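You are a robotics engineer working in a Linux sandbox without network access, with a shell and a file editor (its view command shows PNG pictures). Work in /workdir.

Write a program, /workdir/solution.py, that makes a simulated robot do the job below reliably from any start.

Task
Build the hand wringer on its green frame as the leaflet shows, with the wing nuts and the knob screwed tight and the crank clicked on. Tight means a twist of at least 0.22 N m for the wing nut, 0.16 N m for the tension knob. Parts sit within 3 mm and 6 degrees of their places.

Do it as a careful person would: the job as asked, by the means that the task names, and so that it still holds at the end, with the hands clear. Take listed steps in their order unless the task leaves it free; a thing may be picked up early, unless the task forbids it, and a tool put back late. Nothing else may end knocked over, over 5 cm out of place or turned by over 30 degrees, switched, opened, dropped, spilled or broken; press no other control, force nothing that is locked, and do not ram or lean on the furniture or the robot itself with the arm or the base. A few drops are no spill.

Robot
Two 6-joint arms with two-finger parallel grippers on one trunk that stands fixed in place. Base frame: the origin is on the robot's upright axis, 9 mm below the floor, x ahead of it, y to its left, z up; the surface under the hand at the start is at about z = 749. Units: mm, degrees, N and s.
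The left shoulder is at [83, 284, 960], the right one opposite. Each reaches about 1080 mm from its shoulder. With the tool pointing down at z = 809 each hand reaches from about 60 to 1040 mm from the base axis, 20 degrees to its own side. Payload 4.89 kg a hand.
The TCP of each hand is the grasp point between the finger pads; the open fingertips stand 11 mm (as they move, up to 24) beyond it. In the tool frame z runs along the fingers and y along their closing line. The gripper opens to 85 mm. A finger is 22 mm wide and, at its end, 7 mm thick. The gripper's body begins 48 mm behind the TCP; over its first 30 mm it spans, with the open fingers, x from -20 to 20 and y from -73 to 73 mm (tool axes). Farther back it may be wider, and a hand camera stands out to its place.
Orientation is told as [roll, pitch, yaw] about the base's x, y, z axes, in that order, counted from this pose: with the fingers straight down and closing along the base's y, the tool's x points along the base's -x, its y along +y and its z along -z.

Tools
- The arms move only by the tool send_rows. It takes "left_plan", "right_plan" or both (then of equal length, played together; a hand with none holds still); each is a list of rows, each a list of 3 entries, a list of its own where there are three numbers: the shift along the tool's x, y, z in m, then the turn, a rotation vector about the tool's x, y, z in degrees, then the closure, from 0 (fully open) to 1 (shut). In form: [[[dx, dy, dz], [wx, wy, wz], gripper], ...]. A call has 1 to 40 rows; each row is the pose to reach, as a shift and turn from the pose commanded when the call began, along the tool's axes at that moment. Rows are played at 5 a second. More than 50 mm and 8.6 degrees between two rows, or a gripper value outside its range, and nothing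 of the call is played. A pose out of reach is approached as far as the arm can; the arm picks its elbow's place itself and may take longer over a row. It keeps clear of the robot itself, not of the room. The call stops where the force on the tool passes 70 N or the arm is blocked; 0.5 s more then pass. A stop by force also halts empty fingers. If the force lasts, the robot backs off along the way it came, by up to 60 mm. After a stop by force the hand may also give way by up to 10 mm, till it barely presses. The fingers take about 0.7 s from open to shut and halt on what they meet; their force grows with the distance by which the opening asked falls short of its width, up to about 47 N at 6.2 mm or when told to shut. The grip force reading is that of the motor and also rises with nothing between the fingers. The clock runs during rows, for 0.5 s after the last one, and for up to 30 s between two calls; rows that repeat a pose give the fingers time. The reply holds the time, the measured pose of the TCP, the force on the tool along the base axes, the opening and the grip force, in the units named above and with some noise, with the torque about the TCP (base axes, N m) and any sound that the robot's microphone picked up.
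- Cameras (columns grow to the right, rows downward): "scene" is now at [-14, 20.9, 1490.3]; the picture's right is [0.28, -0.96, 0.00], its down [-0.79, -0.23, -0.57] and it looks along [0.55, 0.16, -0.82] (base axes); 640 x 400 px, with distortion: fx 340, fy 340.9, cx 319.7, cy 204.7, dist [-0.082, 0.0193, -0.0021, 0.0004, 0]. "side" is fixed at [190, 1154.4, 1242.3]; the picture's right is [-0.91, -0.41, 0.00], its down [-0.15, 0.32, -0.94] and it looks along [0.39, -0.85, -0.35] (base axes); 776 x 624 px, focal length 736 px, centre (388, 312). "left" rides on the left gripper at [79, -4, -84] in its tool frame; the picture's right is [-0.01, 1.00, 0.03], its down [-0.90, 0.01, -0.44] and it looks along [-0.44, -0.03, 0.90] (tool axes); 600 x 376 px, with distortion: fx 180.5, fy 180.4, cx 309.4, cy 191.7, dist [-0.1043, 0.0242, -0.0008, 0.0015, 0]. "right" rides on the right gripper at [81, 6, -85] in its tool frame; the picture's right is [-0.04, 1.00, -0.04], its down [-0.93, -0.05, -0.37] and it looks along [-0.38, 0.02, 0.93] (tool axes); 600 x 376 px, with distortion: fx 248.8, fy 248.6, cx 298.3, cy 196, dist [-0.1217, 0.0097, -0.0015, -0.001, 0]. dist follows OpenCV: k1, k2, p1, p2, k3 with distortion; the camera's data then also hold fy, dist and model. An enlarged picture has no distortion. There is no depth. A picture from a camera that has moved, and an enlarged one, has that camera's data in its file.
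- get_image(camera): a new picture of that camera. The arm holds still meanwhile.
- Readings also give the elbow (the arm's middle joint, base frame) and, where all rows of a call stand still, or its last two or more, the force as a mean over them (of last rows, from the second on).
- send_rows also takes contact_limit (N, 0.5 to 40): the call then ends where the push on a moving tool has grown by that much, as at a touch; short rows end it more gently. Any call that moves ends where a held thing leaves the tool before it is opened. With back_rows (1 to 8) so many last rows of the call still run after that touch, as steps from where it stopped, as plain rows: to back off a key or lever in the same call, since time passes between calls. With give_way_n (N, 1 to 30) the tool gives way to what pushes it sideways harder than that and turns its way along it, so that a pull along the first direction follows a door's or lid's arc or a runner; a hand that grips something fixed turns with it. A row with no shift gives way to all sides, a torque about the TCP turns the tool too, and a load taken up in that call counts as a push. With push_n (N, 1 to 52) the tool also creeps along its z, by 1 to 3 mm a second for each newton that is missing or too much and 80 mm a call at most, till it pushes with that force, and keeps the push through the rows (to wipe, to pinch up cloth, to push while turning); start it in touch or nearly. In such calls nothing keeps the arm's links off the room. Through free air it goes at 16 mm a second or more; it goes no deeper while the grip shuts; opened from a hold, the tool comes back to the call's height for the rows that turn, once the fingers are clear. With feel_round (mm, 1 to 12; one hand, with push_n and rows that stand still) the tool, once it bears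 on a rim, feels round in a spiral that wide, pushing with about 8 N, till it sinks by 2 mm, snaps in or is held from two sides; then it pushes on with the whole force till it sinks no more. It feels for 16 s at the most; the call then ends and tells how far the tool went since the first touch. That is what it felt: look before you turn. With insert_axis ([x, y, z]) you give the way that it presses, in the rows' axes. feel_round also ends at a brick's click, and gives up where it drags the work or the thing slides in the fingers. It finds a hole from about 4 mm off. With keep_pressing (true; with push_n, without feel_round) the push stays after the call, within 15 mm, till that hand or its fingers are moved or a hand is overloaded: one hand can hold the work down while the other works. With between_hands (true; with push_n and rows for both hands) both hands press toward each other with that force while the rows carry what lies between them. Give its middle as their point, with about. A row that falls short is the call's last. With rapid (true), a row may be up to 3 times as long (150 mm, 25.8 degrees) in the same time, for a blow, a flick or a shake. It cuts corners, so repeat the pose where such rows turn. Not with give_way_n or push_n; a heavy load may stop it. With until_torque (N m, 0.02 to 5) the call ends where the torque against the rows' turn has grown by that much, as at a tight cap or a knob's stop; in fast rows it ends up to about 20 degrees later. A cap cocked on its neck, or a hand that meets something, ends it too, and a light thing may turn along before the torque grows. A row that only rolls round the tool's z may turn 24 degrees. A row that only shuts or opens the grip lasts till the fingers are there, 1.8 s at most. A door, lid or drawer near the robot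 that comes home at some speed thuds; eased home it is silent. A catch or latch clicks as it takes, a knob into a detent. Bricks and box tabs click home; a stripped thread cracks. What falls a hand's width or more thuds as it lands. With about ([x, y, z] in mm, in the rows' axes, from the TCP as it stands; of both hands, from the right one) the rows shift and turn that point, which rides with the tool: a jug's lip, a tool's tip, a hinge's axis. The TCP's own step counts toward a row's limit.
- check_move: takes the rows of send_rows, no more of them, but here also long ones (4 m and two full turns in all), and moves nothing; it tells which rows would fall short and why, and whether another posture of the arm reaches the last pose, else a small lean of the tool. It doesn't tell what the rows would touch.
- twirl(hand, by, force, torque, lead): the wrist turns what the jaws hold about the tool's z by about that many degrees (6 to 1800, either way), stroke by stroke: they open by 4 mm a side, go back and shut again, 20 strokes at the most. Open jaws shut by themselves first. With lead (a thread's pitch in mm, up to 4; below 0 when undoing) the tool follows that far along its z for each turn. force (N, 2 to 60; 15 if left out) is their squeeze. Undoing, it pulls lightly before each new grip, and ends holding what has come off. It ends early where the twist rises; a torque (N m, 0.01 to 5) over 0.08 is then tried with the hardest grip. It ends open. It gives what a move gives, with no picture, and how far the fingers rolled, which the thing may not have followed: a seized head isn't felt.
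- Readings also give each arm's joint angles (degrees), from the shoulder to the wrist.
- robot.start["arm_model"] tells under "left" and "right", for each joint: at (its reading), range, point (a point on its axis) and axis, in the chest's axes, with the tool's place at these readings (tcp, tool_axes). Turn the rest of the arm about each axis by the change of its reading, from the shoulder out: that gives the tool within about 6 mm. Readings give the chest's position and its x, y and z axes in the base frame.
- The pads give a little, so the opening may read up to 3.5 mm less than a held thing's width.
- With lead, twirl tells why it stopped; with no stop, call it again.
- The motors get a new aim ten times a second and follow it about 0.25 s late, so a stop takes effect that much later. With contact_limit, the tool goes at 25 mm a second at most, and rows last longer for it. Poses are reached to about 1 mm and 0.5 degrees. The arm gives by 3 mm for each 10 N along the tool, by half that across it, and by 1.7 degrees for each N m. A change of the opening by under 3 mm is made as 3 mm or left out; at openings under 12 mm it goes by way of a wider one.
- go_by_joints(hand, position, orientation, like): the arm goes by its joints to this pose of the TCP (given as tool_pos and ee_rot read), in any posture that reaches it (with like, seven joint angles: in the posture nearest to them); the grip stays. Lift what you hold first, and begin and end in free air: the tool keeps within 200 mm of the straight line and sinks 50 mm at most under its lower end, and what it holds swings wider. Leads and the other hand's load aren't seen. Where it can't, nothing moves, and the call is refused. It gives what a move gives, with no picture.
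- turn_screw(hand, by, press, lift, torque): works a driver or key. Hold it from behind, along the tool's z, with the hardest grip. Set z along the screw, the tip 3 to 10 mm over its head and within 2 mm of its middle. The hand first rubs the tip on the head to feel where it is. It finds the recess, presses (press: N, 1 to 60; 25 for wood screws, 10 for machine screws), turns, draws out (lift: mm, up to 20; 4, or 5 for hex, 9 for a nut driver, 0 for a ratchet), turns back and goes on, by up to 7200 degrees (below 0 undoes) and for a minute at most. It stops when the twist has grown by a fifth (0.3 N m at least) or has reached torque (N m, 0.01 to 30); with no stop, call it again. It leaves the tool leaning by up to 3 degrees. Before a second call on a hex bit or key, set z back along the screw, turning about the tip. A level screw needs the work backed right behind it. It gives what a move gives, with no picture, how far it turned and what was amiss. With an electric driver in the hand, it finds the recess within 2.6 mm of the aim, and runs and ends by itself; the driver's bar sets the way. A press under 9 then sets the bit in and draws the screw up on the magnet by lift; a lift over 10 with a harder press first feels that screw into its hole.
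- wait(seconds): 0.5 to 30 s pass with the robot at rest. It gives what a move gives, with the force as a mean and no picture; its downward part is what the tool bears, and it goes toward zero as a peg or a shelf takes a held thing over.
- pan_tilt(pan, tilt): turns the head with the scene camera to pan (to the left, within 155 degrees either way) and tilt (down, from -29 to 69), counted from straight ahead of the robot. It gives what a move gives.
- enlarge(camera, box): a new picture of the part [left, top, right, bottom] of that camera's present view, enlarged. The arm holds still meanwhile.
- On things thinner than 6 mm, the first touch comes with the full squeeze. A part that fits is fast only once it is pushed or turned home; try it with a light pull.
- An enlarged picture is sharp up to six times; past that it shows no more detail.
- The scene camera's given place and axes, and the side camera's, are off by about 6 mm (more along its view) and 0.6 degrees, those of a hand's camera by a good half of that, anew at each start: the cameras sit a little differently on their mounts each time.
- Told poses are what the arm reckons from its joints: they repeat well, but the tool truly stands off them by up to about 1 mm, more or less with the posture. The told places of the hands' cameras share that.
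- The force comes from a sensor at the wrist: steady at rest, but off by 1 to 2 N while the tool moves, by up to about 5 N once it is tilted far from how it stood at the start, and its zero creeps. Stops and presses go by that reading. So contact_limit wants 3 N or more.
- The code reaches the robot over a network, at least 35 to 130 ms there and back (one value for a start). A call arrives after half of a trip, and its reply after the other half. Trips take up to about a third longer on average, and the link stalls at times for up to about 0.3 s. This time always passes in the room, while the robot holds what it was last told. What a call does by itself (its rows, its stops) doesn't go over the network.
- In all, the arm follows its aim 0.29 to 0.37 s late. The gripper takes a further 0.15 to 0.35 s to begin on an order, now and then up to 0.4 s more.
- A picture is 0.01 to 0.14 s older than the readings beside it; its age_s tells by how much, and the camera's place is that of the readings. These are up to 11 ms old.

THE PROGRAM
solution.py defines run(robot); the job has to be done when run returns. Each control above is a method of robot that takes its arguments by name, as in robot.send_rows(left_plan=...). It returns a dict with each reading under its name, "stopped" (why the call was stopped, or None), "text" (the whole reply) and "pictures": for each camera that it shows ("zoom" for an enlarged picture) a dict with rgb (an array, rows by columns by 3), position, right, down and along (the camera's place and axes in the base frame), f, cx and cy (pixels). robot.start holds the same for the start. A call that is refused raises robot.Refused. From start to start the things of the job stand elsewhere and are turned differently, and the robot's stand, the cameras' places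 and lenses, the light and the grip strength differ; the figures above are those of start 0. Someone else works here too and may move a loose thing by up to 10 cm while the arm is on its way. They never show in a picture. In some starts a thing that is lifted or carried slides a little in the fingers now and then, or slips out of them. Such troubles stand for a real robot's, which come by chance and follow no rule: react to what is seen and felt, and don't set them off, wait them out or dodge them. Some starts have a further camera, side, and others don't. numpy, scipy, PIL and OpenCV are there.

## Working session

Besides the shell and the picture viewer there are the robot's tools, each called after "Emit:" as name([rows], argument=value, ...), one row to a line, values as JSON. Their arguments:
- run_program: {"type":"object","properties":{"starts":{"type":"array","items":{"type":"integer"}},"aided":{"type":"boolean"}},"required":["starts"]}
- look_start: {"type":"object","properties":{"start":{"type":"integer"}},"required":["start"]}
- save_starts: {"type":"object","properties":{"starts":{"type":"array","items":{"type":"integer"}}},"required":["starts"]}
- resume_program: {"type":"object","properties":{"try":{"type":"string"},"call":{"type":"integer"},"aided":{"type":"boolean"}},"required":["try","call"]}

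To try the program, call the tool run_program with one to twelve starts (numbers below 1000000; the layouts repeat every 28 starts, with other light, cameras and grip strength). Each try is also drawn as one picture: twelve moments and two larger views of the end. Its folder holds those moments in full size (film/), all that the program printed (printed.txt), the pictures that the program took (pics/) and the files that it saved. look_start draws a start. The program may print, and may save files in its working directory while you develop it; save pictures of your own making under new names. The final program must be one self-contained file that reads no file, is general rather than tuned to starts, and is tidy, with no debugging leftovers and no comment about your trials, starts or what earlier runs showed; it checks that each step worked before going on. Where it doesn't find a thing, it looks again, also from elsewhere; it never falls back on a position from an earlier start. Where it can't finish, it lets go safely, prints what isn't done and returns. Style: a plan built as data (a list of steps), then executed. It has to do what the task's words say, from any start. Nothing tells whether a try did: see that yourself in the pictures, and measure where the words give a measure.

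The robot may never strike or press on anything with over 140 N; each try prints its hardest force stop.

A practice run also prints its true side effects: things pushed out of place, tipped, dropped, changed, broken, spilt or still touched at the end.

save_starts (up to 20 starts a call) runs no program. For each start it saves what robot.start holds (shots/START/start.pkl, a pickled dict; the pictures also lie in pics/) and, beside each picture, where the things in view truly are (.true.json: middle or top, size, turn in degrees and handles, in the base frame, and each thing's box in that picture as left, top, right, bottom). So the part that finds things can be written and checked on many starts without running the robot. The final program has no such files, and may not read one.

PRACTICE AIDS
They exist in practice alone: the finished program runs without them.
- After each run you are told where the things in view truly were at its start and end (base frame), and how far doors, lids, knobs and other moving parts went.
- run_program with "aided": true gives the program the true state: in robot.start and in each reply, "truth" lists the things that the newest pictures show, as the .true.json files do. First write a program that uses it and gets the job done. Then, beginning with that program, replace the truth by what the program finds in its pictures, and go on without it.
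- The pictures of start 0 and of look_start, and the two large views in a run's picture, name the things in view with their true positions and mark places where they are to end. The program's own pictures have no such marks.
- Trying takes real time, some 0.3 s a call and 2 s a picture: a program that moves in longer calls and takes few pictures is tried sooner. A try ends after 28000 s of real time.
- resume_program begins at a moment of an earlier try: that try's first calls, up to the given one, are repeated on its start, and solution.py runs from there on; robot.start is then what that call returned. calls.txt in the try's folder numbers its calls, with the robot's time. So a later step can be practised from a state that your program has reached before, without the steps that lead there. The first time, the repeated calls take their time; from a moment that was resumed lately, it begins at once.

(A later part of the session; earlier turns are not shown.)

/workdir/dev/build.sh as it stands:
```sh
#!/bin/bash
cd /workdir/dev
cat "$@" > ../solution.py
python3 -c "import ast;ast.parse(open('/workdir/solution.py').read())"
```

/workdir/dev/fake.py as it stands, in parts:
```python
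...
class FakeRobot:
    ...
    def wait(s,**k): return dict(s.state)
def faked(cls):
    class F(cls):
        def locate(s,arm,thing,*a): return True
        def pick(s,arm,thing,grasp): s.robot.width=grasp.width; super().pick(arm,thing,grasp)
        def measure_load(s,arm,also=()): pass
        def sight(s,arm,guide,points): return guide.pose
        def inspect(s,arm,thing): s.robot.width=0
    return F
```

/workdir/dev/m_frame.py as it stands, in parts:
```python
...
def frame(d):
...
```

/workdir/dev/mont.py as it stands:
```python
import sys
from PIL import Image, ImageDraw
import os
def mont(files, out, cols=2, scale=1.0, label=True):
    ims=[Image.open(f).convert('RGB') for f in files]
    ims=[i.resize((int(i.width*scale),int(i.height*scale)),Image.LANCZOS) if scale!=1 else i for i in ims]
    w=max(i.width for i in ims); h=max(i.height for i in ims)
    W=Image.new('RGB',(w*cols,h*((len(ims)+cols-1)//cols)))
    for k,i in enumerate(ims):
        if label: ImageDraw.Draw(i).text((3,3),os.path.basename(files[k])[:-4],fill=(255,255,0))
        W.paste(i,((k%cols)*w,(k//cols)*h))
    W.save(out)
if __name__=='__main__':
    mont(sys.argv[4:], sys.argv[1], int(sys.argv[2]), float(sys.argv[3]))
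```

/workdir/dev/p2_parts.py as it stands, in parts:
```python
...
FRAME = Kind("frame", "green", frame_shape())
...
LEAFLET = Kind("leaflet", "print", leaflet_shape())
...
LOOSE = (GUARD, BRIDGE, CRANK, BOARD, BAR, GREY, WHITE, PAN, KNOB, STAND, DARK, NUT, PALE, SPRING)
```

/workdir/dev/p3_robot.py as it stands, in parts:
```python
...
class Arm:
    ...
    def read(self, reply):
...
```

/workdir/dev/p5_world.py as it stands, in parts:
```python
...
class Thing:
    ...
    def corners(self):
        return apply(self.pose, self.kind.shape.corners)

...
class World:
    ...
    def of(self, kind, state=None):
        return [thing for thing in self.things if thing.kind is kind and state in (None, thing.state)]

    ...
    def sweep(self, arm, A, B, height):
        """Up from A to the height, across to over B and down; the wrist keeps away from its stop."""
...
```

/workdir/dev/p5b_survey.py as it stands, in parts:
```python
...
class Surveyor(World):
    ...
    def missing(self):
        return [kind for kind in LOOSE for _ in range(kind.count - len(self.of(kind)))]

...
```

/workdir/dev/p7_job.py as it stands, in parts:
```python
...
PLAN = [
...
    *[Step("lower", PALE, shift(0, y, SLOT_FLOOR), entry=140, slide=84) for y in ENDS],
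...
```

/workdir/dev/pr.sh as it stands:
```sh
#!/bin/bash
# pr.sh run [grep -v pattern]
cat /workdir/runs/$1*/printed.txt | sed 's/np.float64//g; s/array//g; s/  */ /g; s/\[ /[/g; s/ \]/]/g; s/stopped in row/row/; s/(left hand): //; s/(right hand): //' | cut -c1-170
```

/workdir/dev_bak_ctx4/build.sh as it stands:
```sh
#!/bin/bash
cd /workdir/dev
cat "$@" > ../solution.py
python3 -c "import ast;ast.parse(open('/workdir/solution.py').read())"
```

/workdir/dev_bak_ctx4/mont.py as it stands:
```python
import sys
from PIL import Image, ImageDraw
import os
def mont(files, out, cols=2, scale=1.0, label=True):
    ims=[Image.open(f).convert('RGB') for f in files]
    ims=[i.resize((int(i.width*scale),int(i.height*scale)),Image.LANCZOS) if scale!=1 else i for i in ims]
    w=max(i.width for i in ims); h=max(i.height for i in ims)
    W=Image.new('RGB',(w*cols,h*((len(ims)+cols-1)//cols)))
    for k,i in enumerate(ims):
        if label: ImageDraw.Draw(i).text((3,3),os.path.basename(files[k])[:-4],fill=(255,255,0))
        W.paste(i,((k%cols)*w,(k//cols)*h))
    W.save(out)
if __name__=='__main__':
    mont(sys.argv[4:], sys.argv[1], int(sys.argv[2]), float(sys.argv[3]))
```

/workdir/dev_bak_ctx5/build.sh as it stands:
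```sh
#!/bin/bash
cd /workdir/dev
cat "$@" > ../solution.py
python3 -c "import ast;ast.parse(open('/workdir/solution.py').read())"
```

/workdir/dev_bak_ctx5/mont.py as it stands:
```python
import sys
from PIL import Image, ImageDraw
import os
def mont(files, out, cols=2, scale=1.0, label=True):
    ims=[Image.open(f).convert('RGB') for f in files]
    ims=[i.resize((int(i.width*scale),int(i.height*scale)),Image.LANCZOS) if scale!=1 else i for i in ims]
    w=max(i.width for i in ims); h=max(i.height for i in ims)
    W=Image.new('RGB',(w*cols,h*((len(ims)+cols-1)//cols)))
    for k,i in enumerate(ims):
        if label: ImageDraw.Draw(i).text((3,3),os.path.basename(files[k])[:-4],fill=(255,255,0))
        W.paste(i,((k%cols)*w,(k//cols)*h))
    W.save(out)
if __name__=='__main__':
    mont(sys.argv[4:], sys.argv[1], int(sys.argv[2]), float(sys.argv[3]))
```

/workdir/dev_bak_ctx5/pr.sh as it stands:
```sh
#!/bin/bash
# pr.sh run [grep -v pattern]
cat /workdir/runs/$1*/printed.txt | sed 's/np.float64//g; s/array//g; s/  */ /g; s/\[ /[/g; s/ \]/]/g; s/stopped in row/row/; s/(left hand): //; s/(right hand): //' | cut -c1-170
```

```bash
        self.sits(arm, load.thing, load.thing.pose)

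    def press_on(self, step):
        """Pushes on the crank's hub, with the fingers shut, till it clicks."""
        crank, seat = self.of(CRANK)[0], self.frame.pose @ step.seat
        tools = [(arm, seat @ shift(y=-23.5) @ turn(y=aside) @ turn(x=lean) @ shift(y=-11) @ turn(z=spin) @ DOWN @ shift(z=-fingertip(0)))
                 for arm in self.arms for lean in (25, 35, 45) for aside in (0, -25, 25) for spin in (90, -90)]
        push = seat[:3, 1]
        arm, tool = min(((arm, tool) for arm, tool in tools if self.is_clear(arm, [tool], 0, 3, skip=[crank])
                         and self.is_clear(arm, [shift(*push * -y) @ tool for y in (18, 30)], 0, 2)), key=lambda t: strain(*t))
        self.go(arm, shift(*push * -30) @ tool, 0)
        def st(n): say(n,(arm.pose-tool)[:3,3]@seat[:3,:3],'F',arm.force@seat[:3,:3],'T',arm.torque,'gap',arm.gap,(arm.reply['stopped'] or '')[:20],arm.reply.get('heard',''))
        st("before")
        dbg("press", arm.look(apply(seat, box(pm(70), (-80, 0), pm(70)))))
        arm.feel_to(tool, 5, 2); st("touch")
        for k in range(20):
            arm.move(shift(*push) @ arm.aim, settle=2); st("push")
            if arm.reply.get('heard') or abs(arm.force @ push) > 55: break
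        arm.move(shift(*push * -30) @ tool, 10)
        self.go(arm, backed(arm.aim, 50), FULL_GAP)
        dbg("pressed", arm.look(apply(seat, box(pm(70), (-80, 0), pm(70)))))

    def account_for(self, thing, step):
        """Looks for a thing that is not where it should be; returns whether it turns out to sit in the step's place."""
        seat = self.frame.pose @ step.seat
        due = thing.kind is step.kind and np.linalg.norm((thing.pose - seat)[:2, 3]) < 30
        if due:
            middle = apply(seat, thing.kind.shape.centre)
            views = [(arm, tool) for arm in self.arms for tool in self.viewpoints(arm, middle, 260 + thing.kind.shape.radius)]
            for arm, tool in sorted(views, key=lambda view: -self.share_shown(view[1] @ view[0].mount, thing, seat))[:6:3]:
                self.go(arm, tool, FULL_GAP)
                if self.sits(arm, thing, seat):
                    thing.pose, thing.state = seat, "fitted"
                    return True
        self.things.remove(thing)
        if self.find_again(thing.kind, thing.centre) or not due:
            return False
        print("The %s went onto the frame, but no picture bears out that it sits right." % thing.kind.name)
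        self.things.append(Thing(thing.kind, seat, "fitted"))
        return True

    def share_shown(self, camera, thing, pose):
        points = apply(pose, thing.kind.shape.skin)
        for other in self.things:
            if other is not thing and len(points):
                points = points[~other.kind.shape.hides(apply(inv(other.pose), camera[:3, 3]), apply(inv(other.pose), points))]
        return len(points) / len(thing.kind.shape.skin)

    def perform(self, step, tries=7):
        """Does one step; after trouble it looks how things now stand, and tries again. Returns whether it is done."""
        for attempt in range(tries):
            try:
                if attempt:
                    for arm in self.arms:
                        self.free_hand(arm)
                    if any([self.account_for(thing, step) for thing in self.things[:] if thing.state == "lost"]):
                        return True
                getattr(self, step.skill)(step)
                return True
            except (Trouble, self.robot.Refused) as trouble:
                print("Trying to %s: %s." % (step, trouble))
        return False

    def finish(self):
        """Sets down what is still held, and takes both hands away."""
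        for action in (self.free_hand, lambda arm: self.go(arm, None)):
            for arm in self.arms:
                try:
                    action(arm)
                except (Trouble, self.robot.Refused) as trouble:
                    print("Clearing the %s hand: %s." % (arm.name, trouble))


ENDS = (POST_Y, -POST_Y)
PLAN = [
    Step("lower", PAN, shift(z=8), entry=76, nudges=LENGTHWISE),
    *[Step("lower", PALE, shift(0, y, SLOT_FLOOR), entry=140, slide=84) for y in ENDS],
    Step("lower", GREY, shift(z=GREY_AXIS), entry=126, nudges=LENGTHWISE),
    Step("lower", WHITE, shift(z=WHITE_AXIS), entry=80.5, nudges=(turn(y=7), *LENGTHWISE, turn(y=-7))),
    *[Step("lower", DARK, shift(0, y, 128.3), entry=70, slide=24) for y in ENDS],
    *[Step("lower", SPRING, shift(0, y, 151), entry=47) for y in ENDS],
    Step("lower", BAR, shift(z=BAR_TOP - 12), entry=19, nudges=LENGTHWISE),
    Step("lower", GUARD, shift(0, 132.8, 50), entry=106),
    Step("lower", BRIDGE, shift(z=POST_TOP), entry=29, nudges=(*AROUND[:4], turn(z=0.8), turn(z=-0.8), *AROUND[4:])),
    *[Step(skill, NUT, shift(x, y, BRIDGE_TOP), entry=16.3, thread=7.5, twist=0.22) for x, y in STUDS for skill in ("start", "tighten")],
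    *[Step(skill, KNOB, shift(z=BAR_TOP), entry=27, thread=14, twist=0.16) for skill in ("start", "tighten")],
    *[Step("lay", BOARD, turn(z=side) @ shift(60, 0, 80), entry=11.3) for side in (180, 0)],
    *[Step(skill, CRANK, shift(0, -120.5, GREY_AXIS), entry=18.5,
           nudges=(*(turn(x=90) @ nudge @ turn(x=-90) for nudge in AROUND), turn(y=5), turn(y=-5))) for skill in ("slide_on", "press_on")]]


def run(robot):
    robot = Counted(robot)      # dev
    builder, steps = Builder(robot), list(PLAN)
    try:
        builder.survey()
        surveyed(builder)      # dev
        while steps and builder.perform(steps[0]):
            say("DONE", str(steps[0]), robot._n, robot._clock, round(time.time() - T0), round(time.process_time()))
            steps.pop(0)
    except (Trouble, robot.Refused) as trouble:
        print("Looking round: %s." % trouble)
    builder.finish()
    print("Not done: %s." % "; ".join(map(str, steps)) if steps else "The wringer is built.")
EOF
python3 - <<'EOF'
s=open('/workdir/dev/x_dev.py').read()
a=s.index("class Counted"); b=s.index("def save_state")
s=s[:a]+'''T0=time.time()
class Counted:
    """counts calls and remembers the last truth"""
    def __init__(s,robot,n=0): s._r=robot; s._n=n; s.start=robot.start; s.Refused=robot.Refused; s._truth=None; s._clock=0
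    def __getattr__(s,k):
        f=getattr(s._r,k)
        def call(**a):
            s._n+=1; _n[0]=s._n
            r=f(**a); s._clock=r.get('clock',s._clock)
            if r.get('truth') and k in ('enlarge','get_image'): s._truth=r['truth']
            if r.get('heard'): say('  HEARD',s._n,r['heard'])
            return r
        return call
def truth(w,thing,pose):
    """true middle minus the believed one (base axes), where the aid is on"""
    T=getattr(w.robot,'_truth',None)
    if isinstance(T,dict): T=T.get('things')
    c=apply(pose,thing.kind.shape.corners); c=(c.min(0)+c.max(0))/2
    d=[np.array(t['centre'])-c for t in T or [] if t.get('name')==thing.kind.name and 'centre' in t]
    return 'TRUE%s'%min(d,key=np.linalg.norm).round(1) if d else ''
def surveyed(w):
    save_state(w,'cal')
    pickle.dump({'pics':KEPT,'things':[(t.kind.name,t.pose,t.state) for t in w.things]},open('sweep.pkl','wb'))
    say('SURVEY',w.robot._n,w.robot._clock,round(time.time()-T0),round(time.process_time()))
'''+s[b:]
s=s.replace("""    _n[0]+=1
    Image.fromarray(draw(p,items,rot=p.tool is not None)).save(f'd{_n[0]:03d}_{name.replace(" ","_")}.png')""","""    Image.fromarray(draw(p,items,rot=p.tool is not None)).save(f'd{_n[0]:03d}_{name.replace(" ","_")}.jpg',quality=90)""")
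open('/workdir/dev/x_dev.py','w').write(s)
EOF
cat x_sweep.py | grep -n truth; df -h /workdir | tail -1; du -sh ../runs; ./build.sh $(cat PARTS) x_dev.py && python3 -c "
import time;t=time.time()
exec(open('/workdir/solution.py').read());print(time.time()-t)"
```

```text
2:    truth={}
8:                T=r.get('truth') or []
9:                for t in (T['things'] if isinstance(T,dict) else T): truth[(t['name'],*np.round(np.array(t['centre'][:2])/10))]=t
14:    finally: pickle.dump(dict(pics=KEPT,truth=list(truth.values()),things=[(t.kind.name,t.pose) for t in w.things]),open('sweep.pkl','wb'))
/dev/vda        252G  2.5G   79G   3% /
589M	../runs
0.620856761932373
```

```bash
cd /workdir/dev && python3 - <<'EOF'
s=open('fake.py').read()
s=s[:s.index("def faked")]+'''def faked(cls):
    class F(cls):
        def locate(s,arm,thing,*a): return True
        def pick(s,arm,thing,grasp): s.robot.width=grasp.width; super().pick(arm,thing,grasp)
        def measure_load(s,arm,also=()): return type('P',(),{'tool':np.eye(4)})
        def sight(s,arm,points): return s.frame.pose
        def sits(s,*a): return True
        def square_pose(s,p,pose,*a): return pose,1
        def find_again(s,*a): return False
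    return F
'''
open('fake.py','w').write(s)
EOF
cat > t_plan.py <<'EOF'
# offline planning test: python3 t_plan.py sweep.pkl...
exec(open('/workdir/dev/lib.py').read()); exec(open('/workdir/dev/fake.py').read())
_say=say; LOG=[]
def say(*a):
    if a[0]=='==': LOG.append('%s:%s%.0f'%(a[1].split()[0][:5],a[2][0],a[3])+('@%d'%a[5] if len(a)>5 and a[5] else '')+('/%d'%a[4] if 'board' in a[1] else ''))
    if a[0]=='relay': LOG.append('(R%s)'%a[2][0])
def dbg(*a): pass
Arm.look=lambda *a: None
World.screens=lambda *a: []
def refine(v,s,pose,*a): return pose,1
KA={k.name:k for k in globals().values() if isinstance(k,Kind)}
def world(f):
    d=pickle.load(open(f,'rb')); r=FakeRobot(0); w=faked(Builder)(r)
    w.things=[Thing(KA[t[0]],t[1],'loose' if KA[t[0]] in LOOSE else 'fixed') for t in d['things']]; w.frame=w.of(FRAME)[0]
    w.area=np.vstack([t.corners[:,:2] for t in w.things if t.kind is not LEAFLET]); return w
if __name__=='__main__':
  for f in sys.argv[1:]:
    w=world(f); LOG.clear(); t0=time.process_time()
    for step in PLAN:
        if step.skill=='tighten': continue
        t=time.process_time()
        try: getattr(w,step.skill)(step)
        except (Trouble,ValueError) as e:
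            LOG.append('FAIL[%s: %s]'%(step,e))
            for a in w.arms: a.load=None
        t=time.process_time()-t
        if t>8: LOG.append('cpu%d'%t)
    _say(f.split('/')[-2],[k.name for k in w.missing()],' '.join(LOG),'|',round(time.process_time()-t0),w.robot.rows)
EOF
cat see2.sh; cat t_see2.py; python3 t_plan.py ../runs/013_start0/state_cal.pkl
```

```text
export OMP_NUM_THREADS=1 OPENBLAS_NUM_THREADS=1; (python3 t_see2.py 113 114 115 116 117 118 > /tmp/o1 &  python3 t_see2.py 119 120 121 122 123 124 > /tmp/o2; wait); cat /tmp/o1 /tmp/o2 | sed 's/np.float64//g; s/array//g; s/[()]//g; s/  */ /g' | grep -v calibrated
exec(open('lib.py').read()); exec(open('fake.py').read())
import re
for n in sys.argv[1:]:
    run=sorted(glob.glob(f'../runs/*_start{n}/sweep.pkl'))[-1]
    d=pickle.load(open(run,'rb')); table,things=truth_things(d['truth']); t0=time.time()
    w=Builder(FakeRobot(0)); w.things=[Thing({'frame':FRAME,'leaflet':LEAFLET}[k],p,'fixed') for k,p in d['things'][:2]]; w.frame=w.things[0]
    P=[pic(q) for q in d['pics'] if q['cam'] in('cal','sweep')]
    x=np.array(re.search(r'calibrated \[(.*?)\]',open(run.replace('sweep.pkl','printed.txt')).read()).group(1).split(),float)
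    m0=inv(P[0].tool)@P[0].pose; shots=[]
    for p in P:
        m=inv(p.tool)@p.pose; k=int(apart(m,m0)[0]>.01); a=w.arms[k]; a.told_mount=m@inv(motion(x[6*k:6*k+6])); p.pose=p.tool@a.told_mount; shots.append((p,a))
    views=[]
    for p,a in shots:
        if p.cam=='cal':
            pose=w.overhead(p,w.around(w.frame.centre,220,STUD_TOP),a,w.frame).match(FRAME,[w.frame.pose],55)[0][1]; ray=unit(w.frame.centre-p.pose[:3,3])
            for depth in (0,-10,10):
                fit,sup=refine([p],FRAME.shape,shift(*ray*depth)@pose,(8,8,8,.5,.5,2),(8,6,4,3,2,1.5,1),[a.screen(p)])
                if sup>.68: views.append((p,a,fit)); break
    w.calibrate(views); say(n,'true table',table)
    for p,a in shots: p.pose=p.tool@a.mount
    w.place_leaflet(shots); t1=time.time(); w.take_stock(shots); out=[]
    for kind in LOOSE:
        got=[]
        for t in w.of(kind):
            e=min([np.linalg.norm((u.centre-t.centre)[:2]) for u in things if u.kind is kind] or [0])
            got.append(f'{t.score*100:.0f}'+(f'!ERR{e:.0f}' if e>4 else ''))
        out.append(kind.name.split()[0 if 'block' in kind.name or 'roller' in kind.name else -1]+' '+','.join(got)+(' MISSING' if len(got)<kind.count else ''))
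    print('  =>','; '.join(out),round(t1-t0),round(time.time()-t1))
    ims=[draw(q,[(t.kind.shape,t.pose) for t in w.things])[:374] for q in P[-6:]]
    Image.fromarray(np.vstack([np.hstack(ims[i:i+2]) for i in (0,2,4)])).save(f'/tmp/s{n}.png')
013_start0 [] drip:l0 pale:l1@68 pale:r5@18 grey:l0 white:l0 dark:l0@14 dark:r0@12 coil:l0 coil:l0 press:l0 gear:l0 top:l0 wing:r4 wing:r4 tensi:r2 feed:r0/22 feed:l0/22 crank:r2 | 20 2026
```

```bash
cd /workdir/dev && ./build.sh $(cat PARTS) x_dev.py
```

```text
(no output)
```

Emit:
run_program(starts=[0,29,30], aided=true)

```text
start 0: the program ran to its end; ended at 824 s after 371 calls; force stops 0; side effects: none; picture: runs/029_start0/film.png
truly, at the start (base frame, mm): drip pan middle [509.0, 210.0, 760.0], turned -100.0 degrees; pale bearing block middle [497.0, 344.0, 761.0], turned -136.0 degrees; dark bearing block middle [507.0, 478.0, 766.0], turned 172.0 degrees; coil spring middle [351.0, 46.0, 763.0], turned -152.0 degrees; feed board middle [596.0, -159.0, 755.0], turned -10.0 degrees; pale bearing block middle [546.0, 84.0, 761.0], turned 33.0 degrees; dark bearing block middle [657.0, -34.0, 766.0], turned 129.0 degrees; coil spring middle [432.0, 54.0, 763.0], turned -59.0 degrees; feed board middle [526.0, -272.0, 755.0], turned 21.0 degrees; grey roller middle [727.0, 588.0, 780.0], turned 103.0 degrees; white roller middle [699.0, 664.0, 780.0], turned 103.0 degrees; pressure bar middle [812.0, 331.0, 755.0], turned 156.0 degrees; top bridge middle [398.0, 227.0, 759.0], turned -95.0 degrees; gear guard middle [552.0, 415.0, 803.0], turned -83.0 degrees; wing nut middle [448.0, -109.0, 758.0], turned -13.0 degrees; wing nut middle [327.0, -303.0, 758.0], turned 42.0 degrees
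truly, at the end (base frame, mm): drip pan middle [621.0, 219.0, 768.0], turned -96.0 degrees; pale bearing block middle [633.0, 323.0, 819.0], turned -97.0 degrees; dark bearing block middle [633.0, 323.0, 894.0], turned 83.0 degrees; coil spring middle [608.0, 114.0, 914.0], turned -108.0 degrees; feed board middle [596.0, -159.0, 755.0], turned -10.0 degrees; pale bearing block middle [608.0, 113.0, 819.0], turned -97.0 degrees; dark bearing block middle [609.0, 114.0, 894.0], turned 83.0 degrees; coil spring middle [632.0, 323.0, 914.0], turned -29.0 degrees; feed board middle [526.0, -272.0, 755.0], turned 21.0 degrees; grey roller middle [621.0, 214.0, 831.0], turned -7.0 degrees; white roller middle [622.0, 224.0, 876.0], turned -6.0 degrees; pressure bar middle [621.0, 218.0, 934.0], turned 83.0 degrees; top bridge middle [620.0, 219.0, 957.0], turned -96.0 degrees; gear guard middle [635.0, 351.0, 853.0], turned -96.0 degrees; wing nut middle [482.0, -74.0, 757.0], turned -28.0 degrees; wing nut middle [607.0, 326.0, 970.0], turned 170.0 degrees
13] gap 39.9 -93.6 680.5 stopped in row 31 (left hand): the torque grew by the amount 
 more [ 0.66 -0.18  0.48 -0.1   0.09  5.65] F [ 1.1 -0.3  0.4] T [ 0.01 -0.25  0.18] gap 39.9 -94.9 681.4  
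 more [ 0.66 -0.18  0.28 -0.1   0.1   3.75] F [-1.7 -0.8  1.4] T [ 0.09 -0.2   0.23] gap 39.9 -96.8 682.3  
 more [ 0.66 -0.18  0.18 -0.1   0.1   1.95] F [ 0.9 -0.5  0.9] T [0.1  0.33 0.24] gap 39.9 -98.6 683.2  
 more [ 0.65 -0.18  0.08 -0.1   0.1  -0.05] F [ 1.6 -0.3  0.3] T [ 0.06 -0.09  0.29] gap 39.9 -100.6 684.1  
 more [ 0.72  0.13 -0.02 -0.1   0.1  -2.25] F [-1.1 -0.2  0.8] T [-0.02 -0.29  0.31] gap 39.9 -102.8 685.0  
 more [ 0.72  0.13  0.08 -0.1   0.1  -3.85] F [ 1.5 -0.1  0.4] T [-0.05 -0.19  0.41] gap 39.9 -104.4 685.9  
 seen 1.0 [ 0.37  0.38  0.63 -0.18  0.1  -3.24] TRUE[0.3 0.  0.2]
DONE tighten the wing nut 320 688.9 633 46
 locate wing nut right 0.94 [-0.18 -0.82 -0.34 -0.02  0.29 10.51]
 grip False 39.9 39.8 [ 1.22  1.09 -0.25  0.03  0.32 -0.3 ] [0.7 0.3 1.8]
 locate wing nut right 0.95 [ 0.51 -0.    0.14  0.14  0.97 -6.11]
Trying to start the wing nut: the wing nut slipped from the fingers.
found again wing nut 0.66 [481.64 -74.19 757.47] [ 0.11  0.99 -0.  ]
 locate wing nut right 0.42 [-0.18 -1.36 -4.12  0.05  0.43 -1.49]
Trying to start the wing nut: the wing nut is not where it was.
found again wing nut 0.6 [482.15 -73.33 757.44] [-0.09  1.   -0.  ]
 locate wing nut left 0.49 [-0.57 -0.66  2.19  0.03 -0.33  6.94]
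Trying to start the wing nut: the wing nut is not where it was.
found again wing nut 0.6 [481.93 -73.39 757.42] [-0.1  1.  -0. ]
 locate wing nut right 0.42 [ 0.32 -1.04 -2.44  0.06 -0.61  9.12]
Trying to start the wing nut: the wing nut is not where it was.
found again wing nut 0.6 [482.07 -73.46 757.34] [ 0.32  0.95 -0.  ]
 locate wing nut right 0.46 [ -0.43  -2.15  -5.42  -0.42  -1.24 -12.1 ]
Trying to start the wing nut: the wing nut is not where it was.
found again wing nut 0.59 [482.21 -73.3  757.37] [ 0.31  0.95 -0.  ]
 locate wing nut right 0.48 [ -0.36  -2.02  -4.32  -0.45  -1.38 -10.85]
Trying to start the wing nut: the wing nut is not where it was.
found again wing nut 0.59 [481.98 -73.48 757.41] [-0.1   0.99 -0.  ]
 locate wing nut right 0.42 [ 0.46 -1.15 -3.5   0.08 -0.74  8.  ]
Trying to start the wing nut: the wing nut is not where it was.
Not done: start the wing nut; tighten the wing nut; start the tension knob; tighten the tension knob; lay the feed board; lay the feed board; slide on the crank; press on the crank.

start 29: the program ran to its end; ended at 170 s after 61 calls; force stops 0; side effects: wj wr pan is still touched; picture: runs/029_start29/film.png
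truly, at the start (base frame, mm): drip pan middle [634.0, 144.0, 743.0], turned -75.0 degrees; pale bearing block middle [495.0, 325.0, 743.0], turned 81.0 degrees; dark bearing block middle [671.0, -85.0, 749.0], turned 41.0 degrees; coil spring middle [869.0, 153.0, 746.0], turned -150.0 degrees; feed board middle [821.0, -130.0, 738.0], turned 66.0 degrees; pale bearing block middle [675.0, -416.0, 743.0], turned -54.0 degrees; dark bearing block middle [571.0, -90.0, 749.0], turned -167.0 degrees; coil spring middle [637.0, -520.0, 746.0], turned 110.0 degrees; feed board middle [714.0, 288.0, 738.0], turned -176.0 degrees; grey roller middle [652.0, 429.0, 763.0], turned 125.0 degrees; white roller middle [598.0, 489.0, 763.0], turned 125.0 degrees; pressure bar middle [786.0, -313.0, 738.0], turned -176.0 degrees; top bridge middle [558.0, 79.0, 742.0], turned -80.0 degrees; gear guard middle [497.0, 259.0, 786.0], turned -31.0 degrees; wing nut middle [786.0, -446.0, 741.0], turned -117.0 degrees; wing nut middle [528.0, -237.0, 741.0], turned 77.0 degrees
truly, at the end (base frame, mm): drip pan middle [334.0, -745.0, 1052.0], turned 136.0 degrees; pale bearing block middle [495.0, 325.0, 743.0], turned 81.0 degrees; dark bearing block middle [671.0, -85.0, 749.0], turned 41.0 degrees; coil spring middle [869.0, 153.0, 746.0], turned -150.0 degrees; feed board middle [821.0, -130.0, 738.0], turned 66.0 degrees; pale bearing block middle [675.0, -416.0, 743.0], turned -54.0 degrees; dark bearing block middle [571.0, -90.0, 749.0], turned -167.0 degrees; coil spring middle [637.0, -520.0, 746.0], turned 110.0 degrees; feed board middle [714.0, 288.0, 738.0], turned -176.0 degrees; grey roller middle [652.0, 429.0, 763.0], turned 125.0 degrees; white roller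 middle [598.0, 489.0, 763.0], turned 125.0 degrees; pressure bar middle [786.0, -313.0, 738.0], turned -176.0 degrees; top bridge middle [558.0, 79.0, 742.0], turned -80.0 degrees; gear guard middle [497.0, 259.0, 786.0], turned -31.0 degrees; wing nut middle [786.0, -446.0, 741.0], turned -117.0 degrees; wing nut middle [528.0, -237.0, 741.0], turned 77.0 degrees
frame view left 0.88 0 [742.4   54.36 729.75  -0.32   0.42   6.06]
frame view left 0.85 0 [745.55  52.67 733.29  -0.28  -0.14   6.23]
frame view left 0.89 0 [754.15  60.12 729.86   0.13  -0.29   6.05]
frame view left 0.88 0 [750.31  65.75 732.57   0.51   0.24   6.27]
frame view right 0.9 0 [749.67  62.48 728.49   0.07   0.02   6.28]
frame view right 0.89 0 [749.63  61.27 727.93   0.13   0.02   6.31]
frame view right 0.84 0 [749.42  56.95 727.81  -0.02   0.03   6.31]
frame view right 0.77 0 [749.48  54.9  727.77   0.04   0.12   6.16]
calibrated [-0.23 -1.8  -3.79  0.35 -0.08 -0.31  1.76  0.92 -4.37 -0.01  0.05 -0.06] 0.36 0.86 [747.75  58.9  731.69   0.     0.     6.36]
leaflet [(np.float64(0.27), array([ 931.91, -223.51,   11.99])), (np.float64(0.41), array([ 935.45, -222.59,    9.32])), (np.float64(0.18), array([ 923.33, -241.27,   12.26])), (np.float64(0.72), array([ 935.06, -239.  ,    8.71]))]
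survey [('wing nut', np.float64(0.49))] []
STATE cal call 35
SURVEY 35 81.4 99 31
 locate drip pan right 0.96 [-1.28 -0.5   0.33  0.02 -0.    0.07]
 grip False 52.1 52 [-0.11  0.51 -0.06  0.01  0.12  0.17] [-0.4 -0.3  1.1]
 locate drip pan right 0.85 [-1.4  -0.73  0.19 -0.02 -0.    0.2 ]
== drip pan right 0.0 release at 0.0
Trying to lower the drip pan: the right arm fell short.
Trying to lower the drip pan: no clear way for the right arm.
Trying to lower the drip pan: no clear way for the right arm.
Trying to lower the drip pan: no clear way for the right arm.
Trying to lower the drip pan: no clear way for the right arm.
Trying to lower the drip pan: no clear way for the right arm.
Trying to lower the drip pan: no clear way for the right arm.
Clearing the right hand: no clear way for the right arm.
Not done: lower the drip pan; lower the pale bearing block; lower the pale bearing block; lower the grey roller; lower the white roller; lower the dark bearing block; lower the dark bearing block; lower the coil spring; lower the coil spring; lower the pressure bar; lower the gear guard; lower the top bridge; start the wing nut; tighten the wing nut; start the wing nut; tighten the wing nut; start the tension knob; tighten the tension knob; lay the feed board; lay the feed board; slide on the crank; press on the crank.

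start 30: the program ran to its end; ended at 183 s after 92 calls; force stops 1, the hardest at 87 N; side effects: wj wr pan is still touched; picture: runs/029_start30/film.png
truly, at the start (base frame, mm): drip pan middle [656.0, 209.0, 753.0], turned -123.0 degrees; pale bearing block middle [620.0, 356.0, 753.0], turned -69.0 degrees; dark bearing block middle [402.0, 174.0, 759.0], turned -119.0 degrees; coil spring middle [301.0, -265.0, 756.0], turned 150.0 degrees; feed board middle [519.0, -131.0, 748.0], turned 12.0 degrees; pale bearing block middle [327.0, 7.0, 753.0], turned -143.0 degrees; dark bearing block middle [538.0, 68.0, 759.0], turned 130.0 degrees; coil spring middle [293.0, -83.0, 756.0], turned 124.0 degrees; feed board middle [489.0, -239.0, 748.0], turned 179.0 degrees; grey roller middle [611.0, 592.0, 773.0], turned 91.0 degrees; white roller middle [600.0, 672.0, 773.0], turned 91.0 degrees; pressure bar middle [582.0, 446.0, 748.0], turned -14.0 degrees; top bridge middle [311.0, 188.0, 752.0], turned -89.0 degrees; gear guard middle [486.0, 397.0, 796.0], turned -104.0 degrees; wing nut middle [422.0, -322.0, 751.0], turned 65.0 degrees; wing nut middle [440.0, 274.0, 751.0], turned -41.0 degrees
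truly, at the end (base frame, mm): drip pan middle [315.0, 734.0, 1063.0], turned -133.0 degrees; pale bearing block middle [620.0, 356.0, 753.0], turned -69.0 degrees; dark bearing block middle [402.0, 174.0, 759.0], turned -119.0 degrees; coil spring middle [301.0, -265.0, 756.0], turned 150.0 degrees; feed board middle [519.0, -131.0, 748.0], turned 12.0 degrees; pale bearing block middle [327.0, 7.0, 753.0], turned -143.0 degrees; dark bearing block middle [538.0, 68.0, 759.0], turned 130.0 degrees; coil spring middle [293.0, -83.0, 756.0], turned 124.0 degrees; feed board middle [489.0, -239.0, 748.0], turned 179.0 degrees; grey roller middle [611.0, 592.0, 773.0], turned 91.0 degrees; white roller middle [600.0, 672.0, 773.0], turned 91.0 degrees; pressure bar middle [582.0, 446.0, 748.0], turned -14.0 degrees; top bridge middle [311.0, 188.0, 752.0], turned -89.0 degrees; gear guard middle [486.0, 397.0, 796.0], turned -104.0 degrees; wing nut middle [422.0, -322.0, 751.0], turned 65.0 degrees; wing nut middle [440.0, 274.0, 751.0], turned -41.0 degrees
, 0.33, 0.42, 0.48, 0.29] [  2.87  -0.44   4.39  -0.01 -14.11   0.26] TRUE[-0.4  3.9  0. ]
 guide 0.82 [-1.03  0.26  0.1  -0.    0.   -0.03]
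 feed True [ 0.61 -1.22 79.63  1.02  0.07 -0.  ] [ 0.7 -4.2 -0.4] [ 0.3   0.03 -0.03] None
 in hand [0.63, 0.58, 0.52, 0.64, 0.55, 0.49] [ 1.92  0.84  1.11  0.18 -4.38 -1.03] TRUE[-0.3  4.6  1.5]
 feed True [ 0.38 -3.65 78.7   4.49 -0.39  0.89] [ 0.3 -5.7  0.3] [0.45 0.02 0.04] None
 in hand [0.71, 0.64, 0.46, 0.63, 0.7, 0.54] [ 1.15  0.3   0.32 -0.03 -1.39  0.11] TRUE[1.  6.2 2.4]
 feed True [ 1.52 -6.33 78.5   4.98 -0.37  1.38] [ 0.9 -8.8 -0.4] [0.64 0.05 0.05] None
 in hand [0.72, 0.63, 0.43, 0.6, 0.71, 0.46] [ 3.44 -0.38  0.84 -0.16 -4.07  0.61] TRUE[0.8 8.6 4.2]
 feed True [ 2.52 -8.02 76.41  9.05 -0.4   1.48] [-1.7 -7.3  1.6] [ 0.68 -0.13 -0.01] None
 in hand [0.69, 0.59, 0.58, 0.63, 0.63, 0.54] [ 4.63 -0.51 -0.43 -0.25 -5.16  0.97] TRUE[ 1.  11.5  4.7]
 feed True [  1.07 -11.11  76.    13.72  -0.04   0.32] [ 2.  -9.   1.7] [ 0.82  0.15 -0.06] None
 in hand [0.71, 0.57, 0.54, 0.64, 0.81, 0.62] [-4.07 -0.77  1.4  -0.26 -4.26  0.51] TRUE[ 0.8  7.7 10. ]
 feed True [  2.23 -10.61  75.15  15.58  -0.16  -0.06] [ 0.9 -4.3  0.5] [ 0.4   0.06 -0.16] None
 in hand [0.79, 0.49, 0.67, 0.8, 0.44, 0.61] [-1.08 -0.01  0.71 -0.06  0.47  0.03] TRUE[ 0.1  6.5 10.8]
Trying to lower the drip pan: stopped in row 5 (left hand): the force on the tool passed its limit at 87 N (the readings are from after the stop); the commanded pose is now the measured one.
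Trying to lower the drip pan: no clear way for the left arm.
Trying to lower the drip pan: no clear way for the left arm.
Trying to lower the drip pan: no clear way for the left arm.
Trying to lower the drip pan: no clear way for the left arm.
Trying to lower the drip pan: no clear way for the left arm.
Trying to lower the drip pan: no clear way for the left arm.
Clearing the left hand: no clear way for the left arm.
Clearing the left hand: the left arm fell short.
Not done: lower the drip pan; lower the pale bearing block; lower the pale bearing block; lower the grey roller; lower the white roller; lower the dark bearing block; lower the dark bearing block; lower the coil spring; lower the coil spring; lower the pressure bar; lower the gear guard; lower the top bridge; start the wing nut; tighten the wing nut; start the wing nut; tighten the wing nut; start the tension knob; tighten the tension knob; lay the feed board; lay the feed board; slide on the crank; press on the crank.
```

```bash
cd /workdir; for s in 0 29 30; do ls -l --time-style=full-iso runs/029_start$s | awk '{print $7,$9}' | sort | sed -n '2p;$p'; done; dev/pr.sh 029_start30 | sed -n 9,20p;  dev/pr.sh 029_start0 | grep "SURVEY\|Trying\|DONE\|seated\|in hand" | cut -c1-130 | head -50; tail -32 runs/029_start29/calls.txt | cut -c1-250 | head -16
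```

```text
00:00:00.000000000 calls.txt
08:43:16.345052675 film
00:00:00.000000000 calls.txt
08:34:01.841032408 film
00:00:00.000000000 calls.txt
08:34:24.553033238 film
calibrated [0.26 1.47 -3.12 -0.08 -0.19 0.35 0.27 1.12 3.93 -0.36 -0.17 0.21] 0.17 0.86 [540.32 216.15 741.24 0. 0. -2.53]
leaflet [((0.75), ([692.03, -159.59, -1.34]))]
survey [] []
STATE cal call 36
SURVEY 36 81.7 99 27
 locate drip pan left 0.88 [-1.86 1.01 0.04 0.01 -0. 0.03]
 grip False 52.0 52 [-0.14 0.64 -0.57 0.2 0. 0.] [0.2 0.1 0.3]
 locate drip pan left 0.74 [-0.61 -0.92 0.21 0.01 0. 0.86]
== drip pan left 0.0 release at 0.0
 in hand [0.34, 0.44, 0.33, 0.42, 0.48, 0.29] [2.87 -0.44 4.39 -0.01 -14.11 0.26] TRUE[-0.4 3.9 0.]
 guide 0.82 [-1.03 0.26 0.1 -0. 0. -0.03]
 feed True [0.61 -1.22 79.63 1.02 0.07 -0.] [0.7 -4.2 -0.4] [0.3 0.03 -0.03] None
SURVEY 36 82.7 102 30
Trying to lower the drip pan: the drip pan slipped from the fingers.
 in hand [0.81, 0.61, 0.74, 0.81, 0.78, 0.8] [0.09 -0.52 0.29 0.03 -0.13 0.2] TRUE[-0.8 0.8 1.2]
 seated 0.98 0.43 [0.24 0.26 0.05 0.06 -0.01 0.06] TRUE[0.6 0.6 0.6]
DONE lower the drip pan 61 156.1 155 31
 in hand [0.75, 0.75, 0.75, 0.76, 0.47, 0.76] [-0.4 -0.22 -0.12 0.06 0.12 0.08] TRUE[0.6 0.4 0.6]
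 seated 0.96 0.83 [0.24 0.72 0.16 -0.03 0.03 0.16] TRUE[0.9 0.3 1.]
DONE lower the pale bearing block 75 184.2 183 34
 in hand [0.92, 0.93, 0.87, 0.9, 0.9, 0.93] [-0.38 -0.27 0.72 -0.18 1.79 -0.28] TRUE[-0.1 -0.4 0.5]
 seated 0.92 1.0 [-0.74 -0.84 0.5 -0.14 0.12 -0.12] TRUE[0.2 -0. 1.]
DONE lower the pale bearing block 91 229.0 226 37
 in hand [0.85, 0.86, 0.79, 0.85, 0.85, 0.85] [0.06 -0.32 0.11 -0.03 0.04 -0.05] TRUE[-4.2 -2.2 1.1]
 seated 0.88 0.62 [0.55 0.15 -0.08 -0.18 -0.01 0.02] TRUE[-3.2 -2.2 0.5]
DONE lower the grey roller 108 271.5 262 38
 in hand [0.86, 0.85, 0.86, 0.86, 0.86, 0.87] [-0.16 -0.23 0.04 -0. 0.3 0.01] TRUE[-2.7 -1.2 0.7]
 seated 0.9 0.58 [0.41 0.32 0.18 -0.21 0.04 0.06] TRUE[-2.2 -1.2 -0.]
DONE lower the white roller 122 302.1 289 39
 in hand [0.7, 0.7, 0.7, 0.7, 0.46, 0.69] [-0.34 -0.58 -0.06 0.07 -0.07 0.02] TRUE[0.7 -0.2 0.2]
 seated 0.94 0.51 [0.08 0.4 -0.15 -0.1 -0.2 -0.19] TRUE[0.9 0.3 0.2]
DONE lower the dark bearing block 137 331.0 314 39
 in hand [0.81, 0.81, 0.81, 0.81, 0.56, 0.81] [0.05 0.02 0.2 -0.06 -0.07 -0.06] TRUE[0.5 -0.4 -0.4]
 seated 0.89 0.39 [-0.1 0.33 0.04 0.26 -0.29 -0.1] TRUE[0.2 -0. 0.2]
DONE lower the dark bearing block 154 365.0 342 40
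 in hand [0.71, 0.52] [-0.02 -0.08 -0.35 0. -0. 0.] TRUE[0.1 0. 0.7]
 seated 0.85 0.96 [-0.81 -0.13 -0.31 0.13 -0.13 0.13] TRUE[-0.1 0.3 0.7]
DONE lower the coil spring 169 399.7 372 41
 in hand [0.76, 0.53] [-0.04 -0.32 -0.35 -0.01 0. 0.] TRUE[-0.9 0.3 1.1]
 seated 0.81 1.6 [-1.61 0.4 -0.03 -0.5 0.1 -0.02] TRUE[-0.8 -0. 0.7]
DONE lower the coil spring 183 425.2 397 41
 in hand [0.93, 0.93, 0.81, 0.93, 0.86, 0.92] [0.36 -0.06 0.96 0.05 -0.7 0.01] TRUE[0.5 -1.4 2.3]
 seated 0.94 0.44 [0.23 -0. -0.36 0.2 0.02 -0.1] TRUE[0.6 -0.4 0.5]
DONE lower the pressure bar 198 450.6 421 42
 in hand [0.92, 0.92, 0.92, 0.76, 0.76, 0.64] [0.01 -0.33 -0.39 0.04 0.01 0.05] TRUE[-0.2 -0.4 1.3]
 in hand [0.16, 0.15, 0.15, 0.15, 0.28, 0.14] [-0.05 -0.85 1.53 2.06 -18.9 1.46] TRUE[-4.2 -13.2 1.6]
 in hand [0.17, 0.18, 0.22, 0.16, 0.18, 0.16] [-0.53 0.37 0.3 1.11 0.35 1.07] TRUE[-1. -0. 1.6]
 in hand [0.14, 0.13, 0.14, 0.12, 0.13, 0.13] [0.71 -0.45 -0.58 0.44 -1.42 0.4] TRUE[-1. 0.1 0.9]
 seated 1.0 0.15 [-0.09 -0.04 -0.08 -0. -0.01 0.05] TRUE[-0.1 0.6 0.6]
DONE lower the gear guard 226 495.2 463 43
 in hand [0.9, 0.39, 0.42, 0.9, 0.39, 0.42] [-0.24 -0.31 -0.22 -0.1 -0.02 -0.01] TRUE[0.5 -0.7 1.5]
 seated 0.93 1.15 [-0.44 0.93 0.28 -0.1 0.04 0.15] TRUE[-0.4 0.6 0.5]
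DONE lower the top bridge 242 523.9 491 44
 in hand [0.92, 0.93, 0.77, 0.77, 0.93, 0.77] [0.27 -0.35 -0.03 0.16 1.05 0.04] TRUE[-0.6 -0.9 0.6]
DONE start the wing nut 257 559.5 521 45
DONE tighten the wing nut 320 688.9 633 46
Trying to start the wing nut: the wing nut slipped from the fingers.
Trying to start the wing nut: the wing nut is not where it was.
Trying to start the wing nut: the wing nut is not where it was.
Trying to start the wing nut: the wing nut is not where it was.
Trying to start the wing nut: the wing nut is not where it was.
Trying to start the wing nut: the wing nut is not where it was.
30 75.8 s send_rows
31 75.8 s enlarge
32 79.2 s send_rows
33 79.2 s enlarge
34 81.4 s send_rows
35 81.5 s enlarge
36 112.0 s send_rows
37 118.9 s send_rows
38 119.0 s enlarge
39 120.4 s send_rows
40 123.0 s send_rows
41 125.2 s send_rows
42 125.3 s enlarge
43 126.7 s send_rows
44 135.5 s send_rows
45 136.5 s send_rows
```

```bash
cd /workdir; ls runs/029_start0 | grep "guard\|nut" | tr '\n' ' '; ls runs/029_start30 | tr '\n' ' '; dev/pr.sh 029_start0 | grep -A12 "== gear"; dev/pr.sh 029_start0 | grep -B4 -A4 "pan slipped"; cd runs; python3 ../dev/mont.py /tmp/a.png 3 0.9 $(ls 029_start30/d*pan.jpg | head -4) $(ls 029_start0/d*held_gear_guard.jpg | sed -n '2,3p') $(ls 029_start0/d*locate_wing_nut.jpg | sed -n '4,6p')
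```

```text
d201_locate_gear_guard.jpg d205_locate_gear_guard.jpg d208_held_gear_guard.jpg d212_held_gear_guard.jpg d216_held_gear_guard.jpg d220_held_gear_guard.jpg d226_seated_gear_guard.jpg d245_locate_wing_nut.jpg d249_locate_wing_nut.jpg d252_held_wing_nut.jpg d323_locate_wing_nut.jpg d327_locate_wing_nut.jpg d334_locate_wing_nut.jpg d341_locate_wing_nut.jpg d349_locate_wing_nut.jpg d355_locate_wing_nut.jpg d361_locate_wing_nut.jpg d367_locate_wing_nut.jpg calls.txt d038_locate_drip_pan.jpg d042_locate_drip_pan.jpg d045_held_drip_pan.jpg d051_held_drip_pan.jpg d057_held_drip_pan.jpg d063_held_drip_pan.jpg d069_held_drip_pan.jpg d075_held_drip_pan.jpg d081_held_drip_pan.jpg film film.png pics printed.txt solution.py state_cal.pkl sweep.pkl == gear guard left 0.0 release at 0.0
 in hand [0.92, 0.92, 0.92, 0.76, 0.76, 0.64] [0.01 -0.33 -0.39 0.04 0.01 0.05] TRUE[-0.2 -0.4 1.3]
 guide 0.93 [0.45 -0.34 -0.13 0. 0.01 -0.02]
 feed True [0.16 -0.76 9.8 -0.25 0.02 -0.03] [-0.2 0. 1.5] [-0.04 -0.09 0.01] None
 in hand [0.16, 0.15, 0.15, 0.15, 0.28, 0.14] [-0.05 -0.85 1.53 2.06 -18.9 1.46] TRUE[-4.2 -13.2 1.6]
 feed True [1.31 0.02 9.59 -0.05 -0.08 -0.03] [-1. -0.4 2.1] [0.05 -0.06 0.01] None
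 in hand [0.17, 0.18, 0.22, 0.16, 0.18, 0.16] [-0.53 0.37 0.3 1.11 0.35 1.07] TRUE[-1. -0. 1.6]
 feed True [-0.21 0.16 9.59 -0.05 -0.08 -0.03] [0.2 -0.5 1.5] [0.07 -0.1 -0.02] None
 in hand [0.14, 0.13, 0.14, 0.12, 0.13, 0.13] [0.71 -0.45 -0.58 0.44 -1.42 0.4] TRUE[-1. 0.1 0.9]
 feed False [0.02 0.97 -0.51 0.05 -0.08 -0.03] [-0.8 -0.2 3.9] [0.07 0.03 0.03] None
 let go 77.1 [0. -0.1 1.1] None
 seated 1.0 0.15 [-0.09 -0.04 -0.08 -0. -0.01 0.05] TRUE[-0.1 0.6 0.6]
DONE lower the gear guard 226 495.2 463 43
SURVEY 36 82.7 102 30
 locate drip pan left 0.94 [0.08 -0.39 -0.01 -0. 0. -0.04]
 grip False 52.1 52 [0.22 0.46 -0.3 0.18 -0.1 0.1] [-0.2 0.2 1.3]
 locate drip pan left 0.89 [-0.04 0.26 0.09 -0.02 0. 0.23]
Trying to lower the drip pan: the drip pan slipped from the fingers.
found again drip pan 0.82 [510.85 210. 759.38] [0. 0. 1.]
 locate drip pan left 0.91 [-2.86 0.61 -0.11 -0.01 0. -0.09]
 grip False 52.1 52 [-0.2 0.23 0.04 -0.2 0.09 -0.09] [-0.4 0. 0.]
 locate drip pan left 0.93 [-0.41 -0.63 0.49 -0.02 0. 0.31]
```

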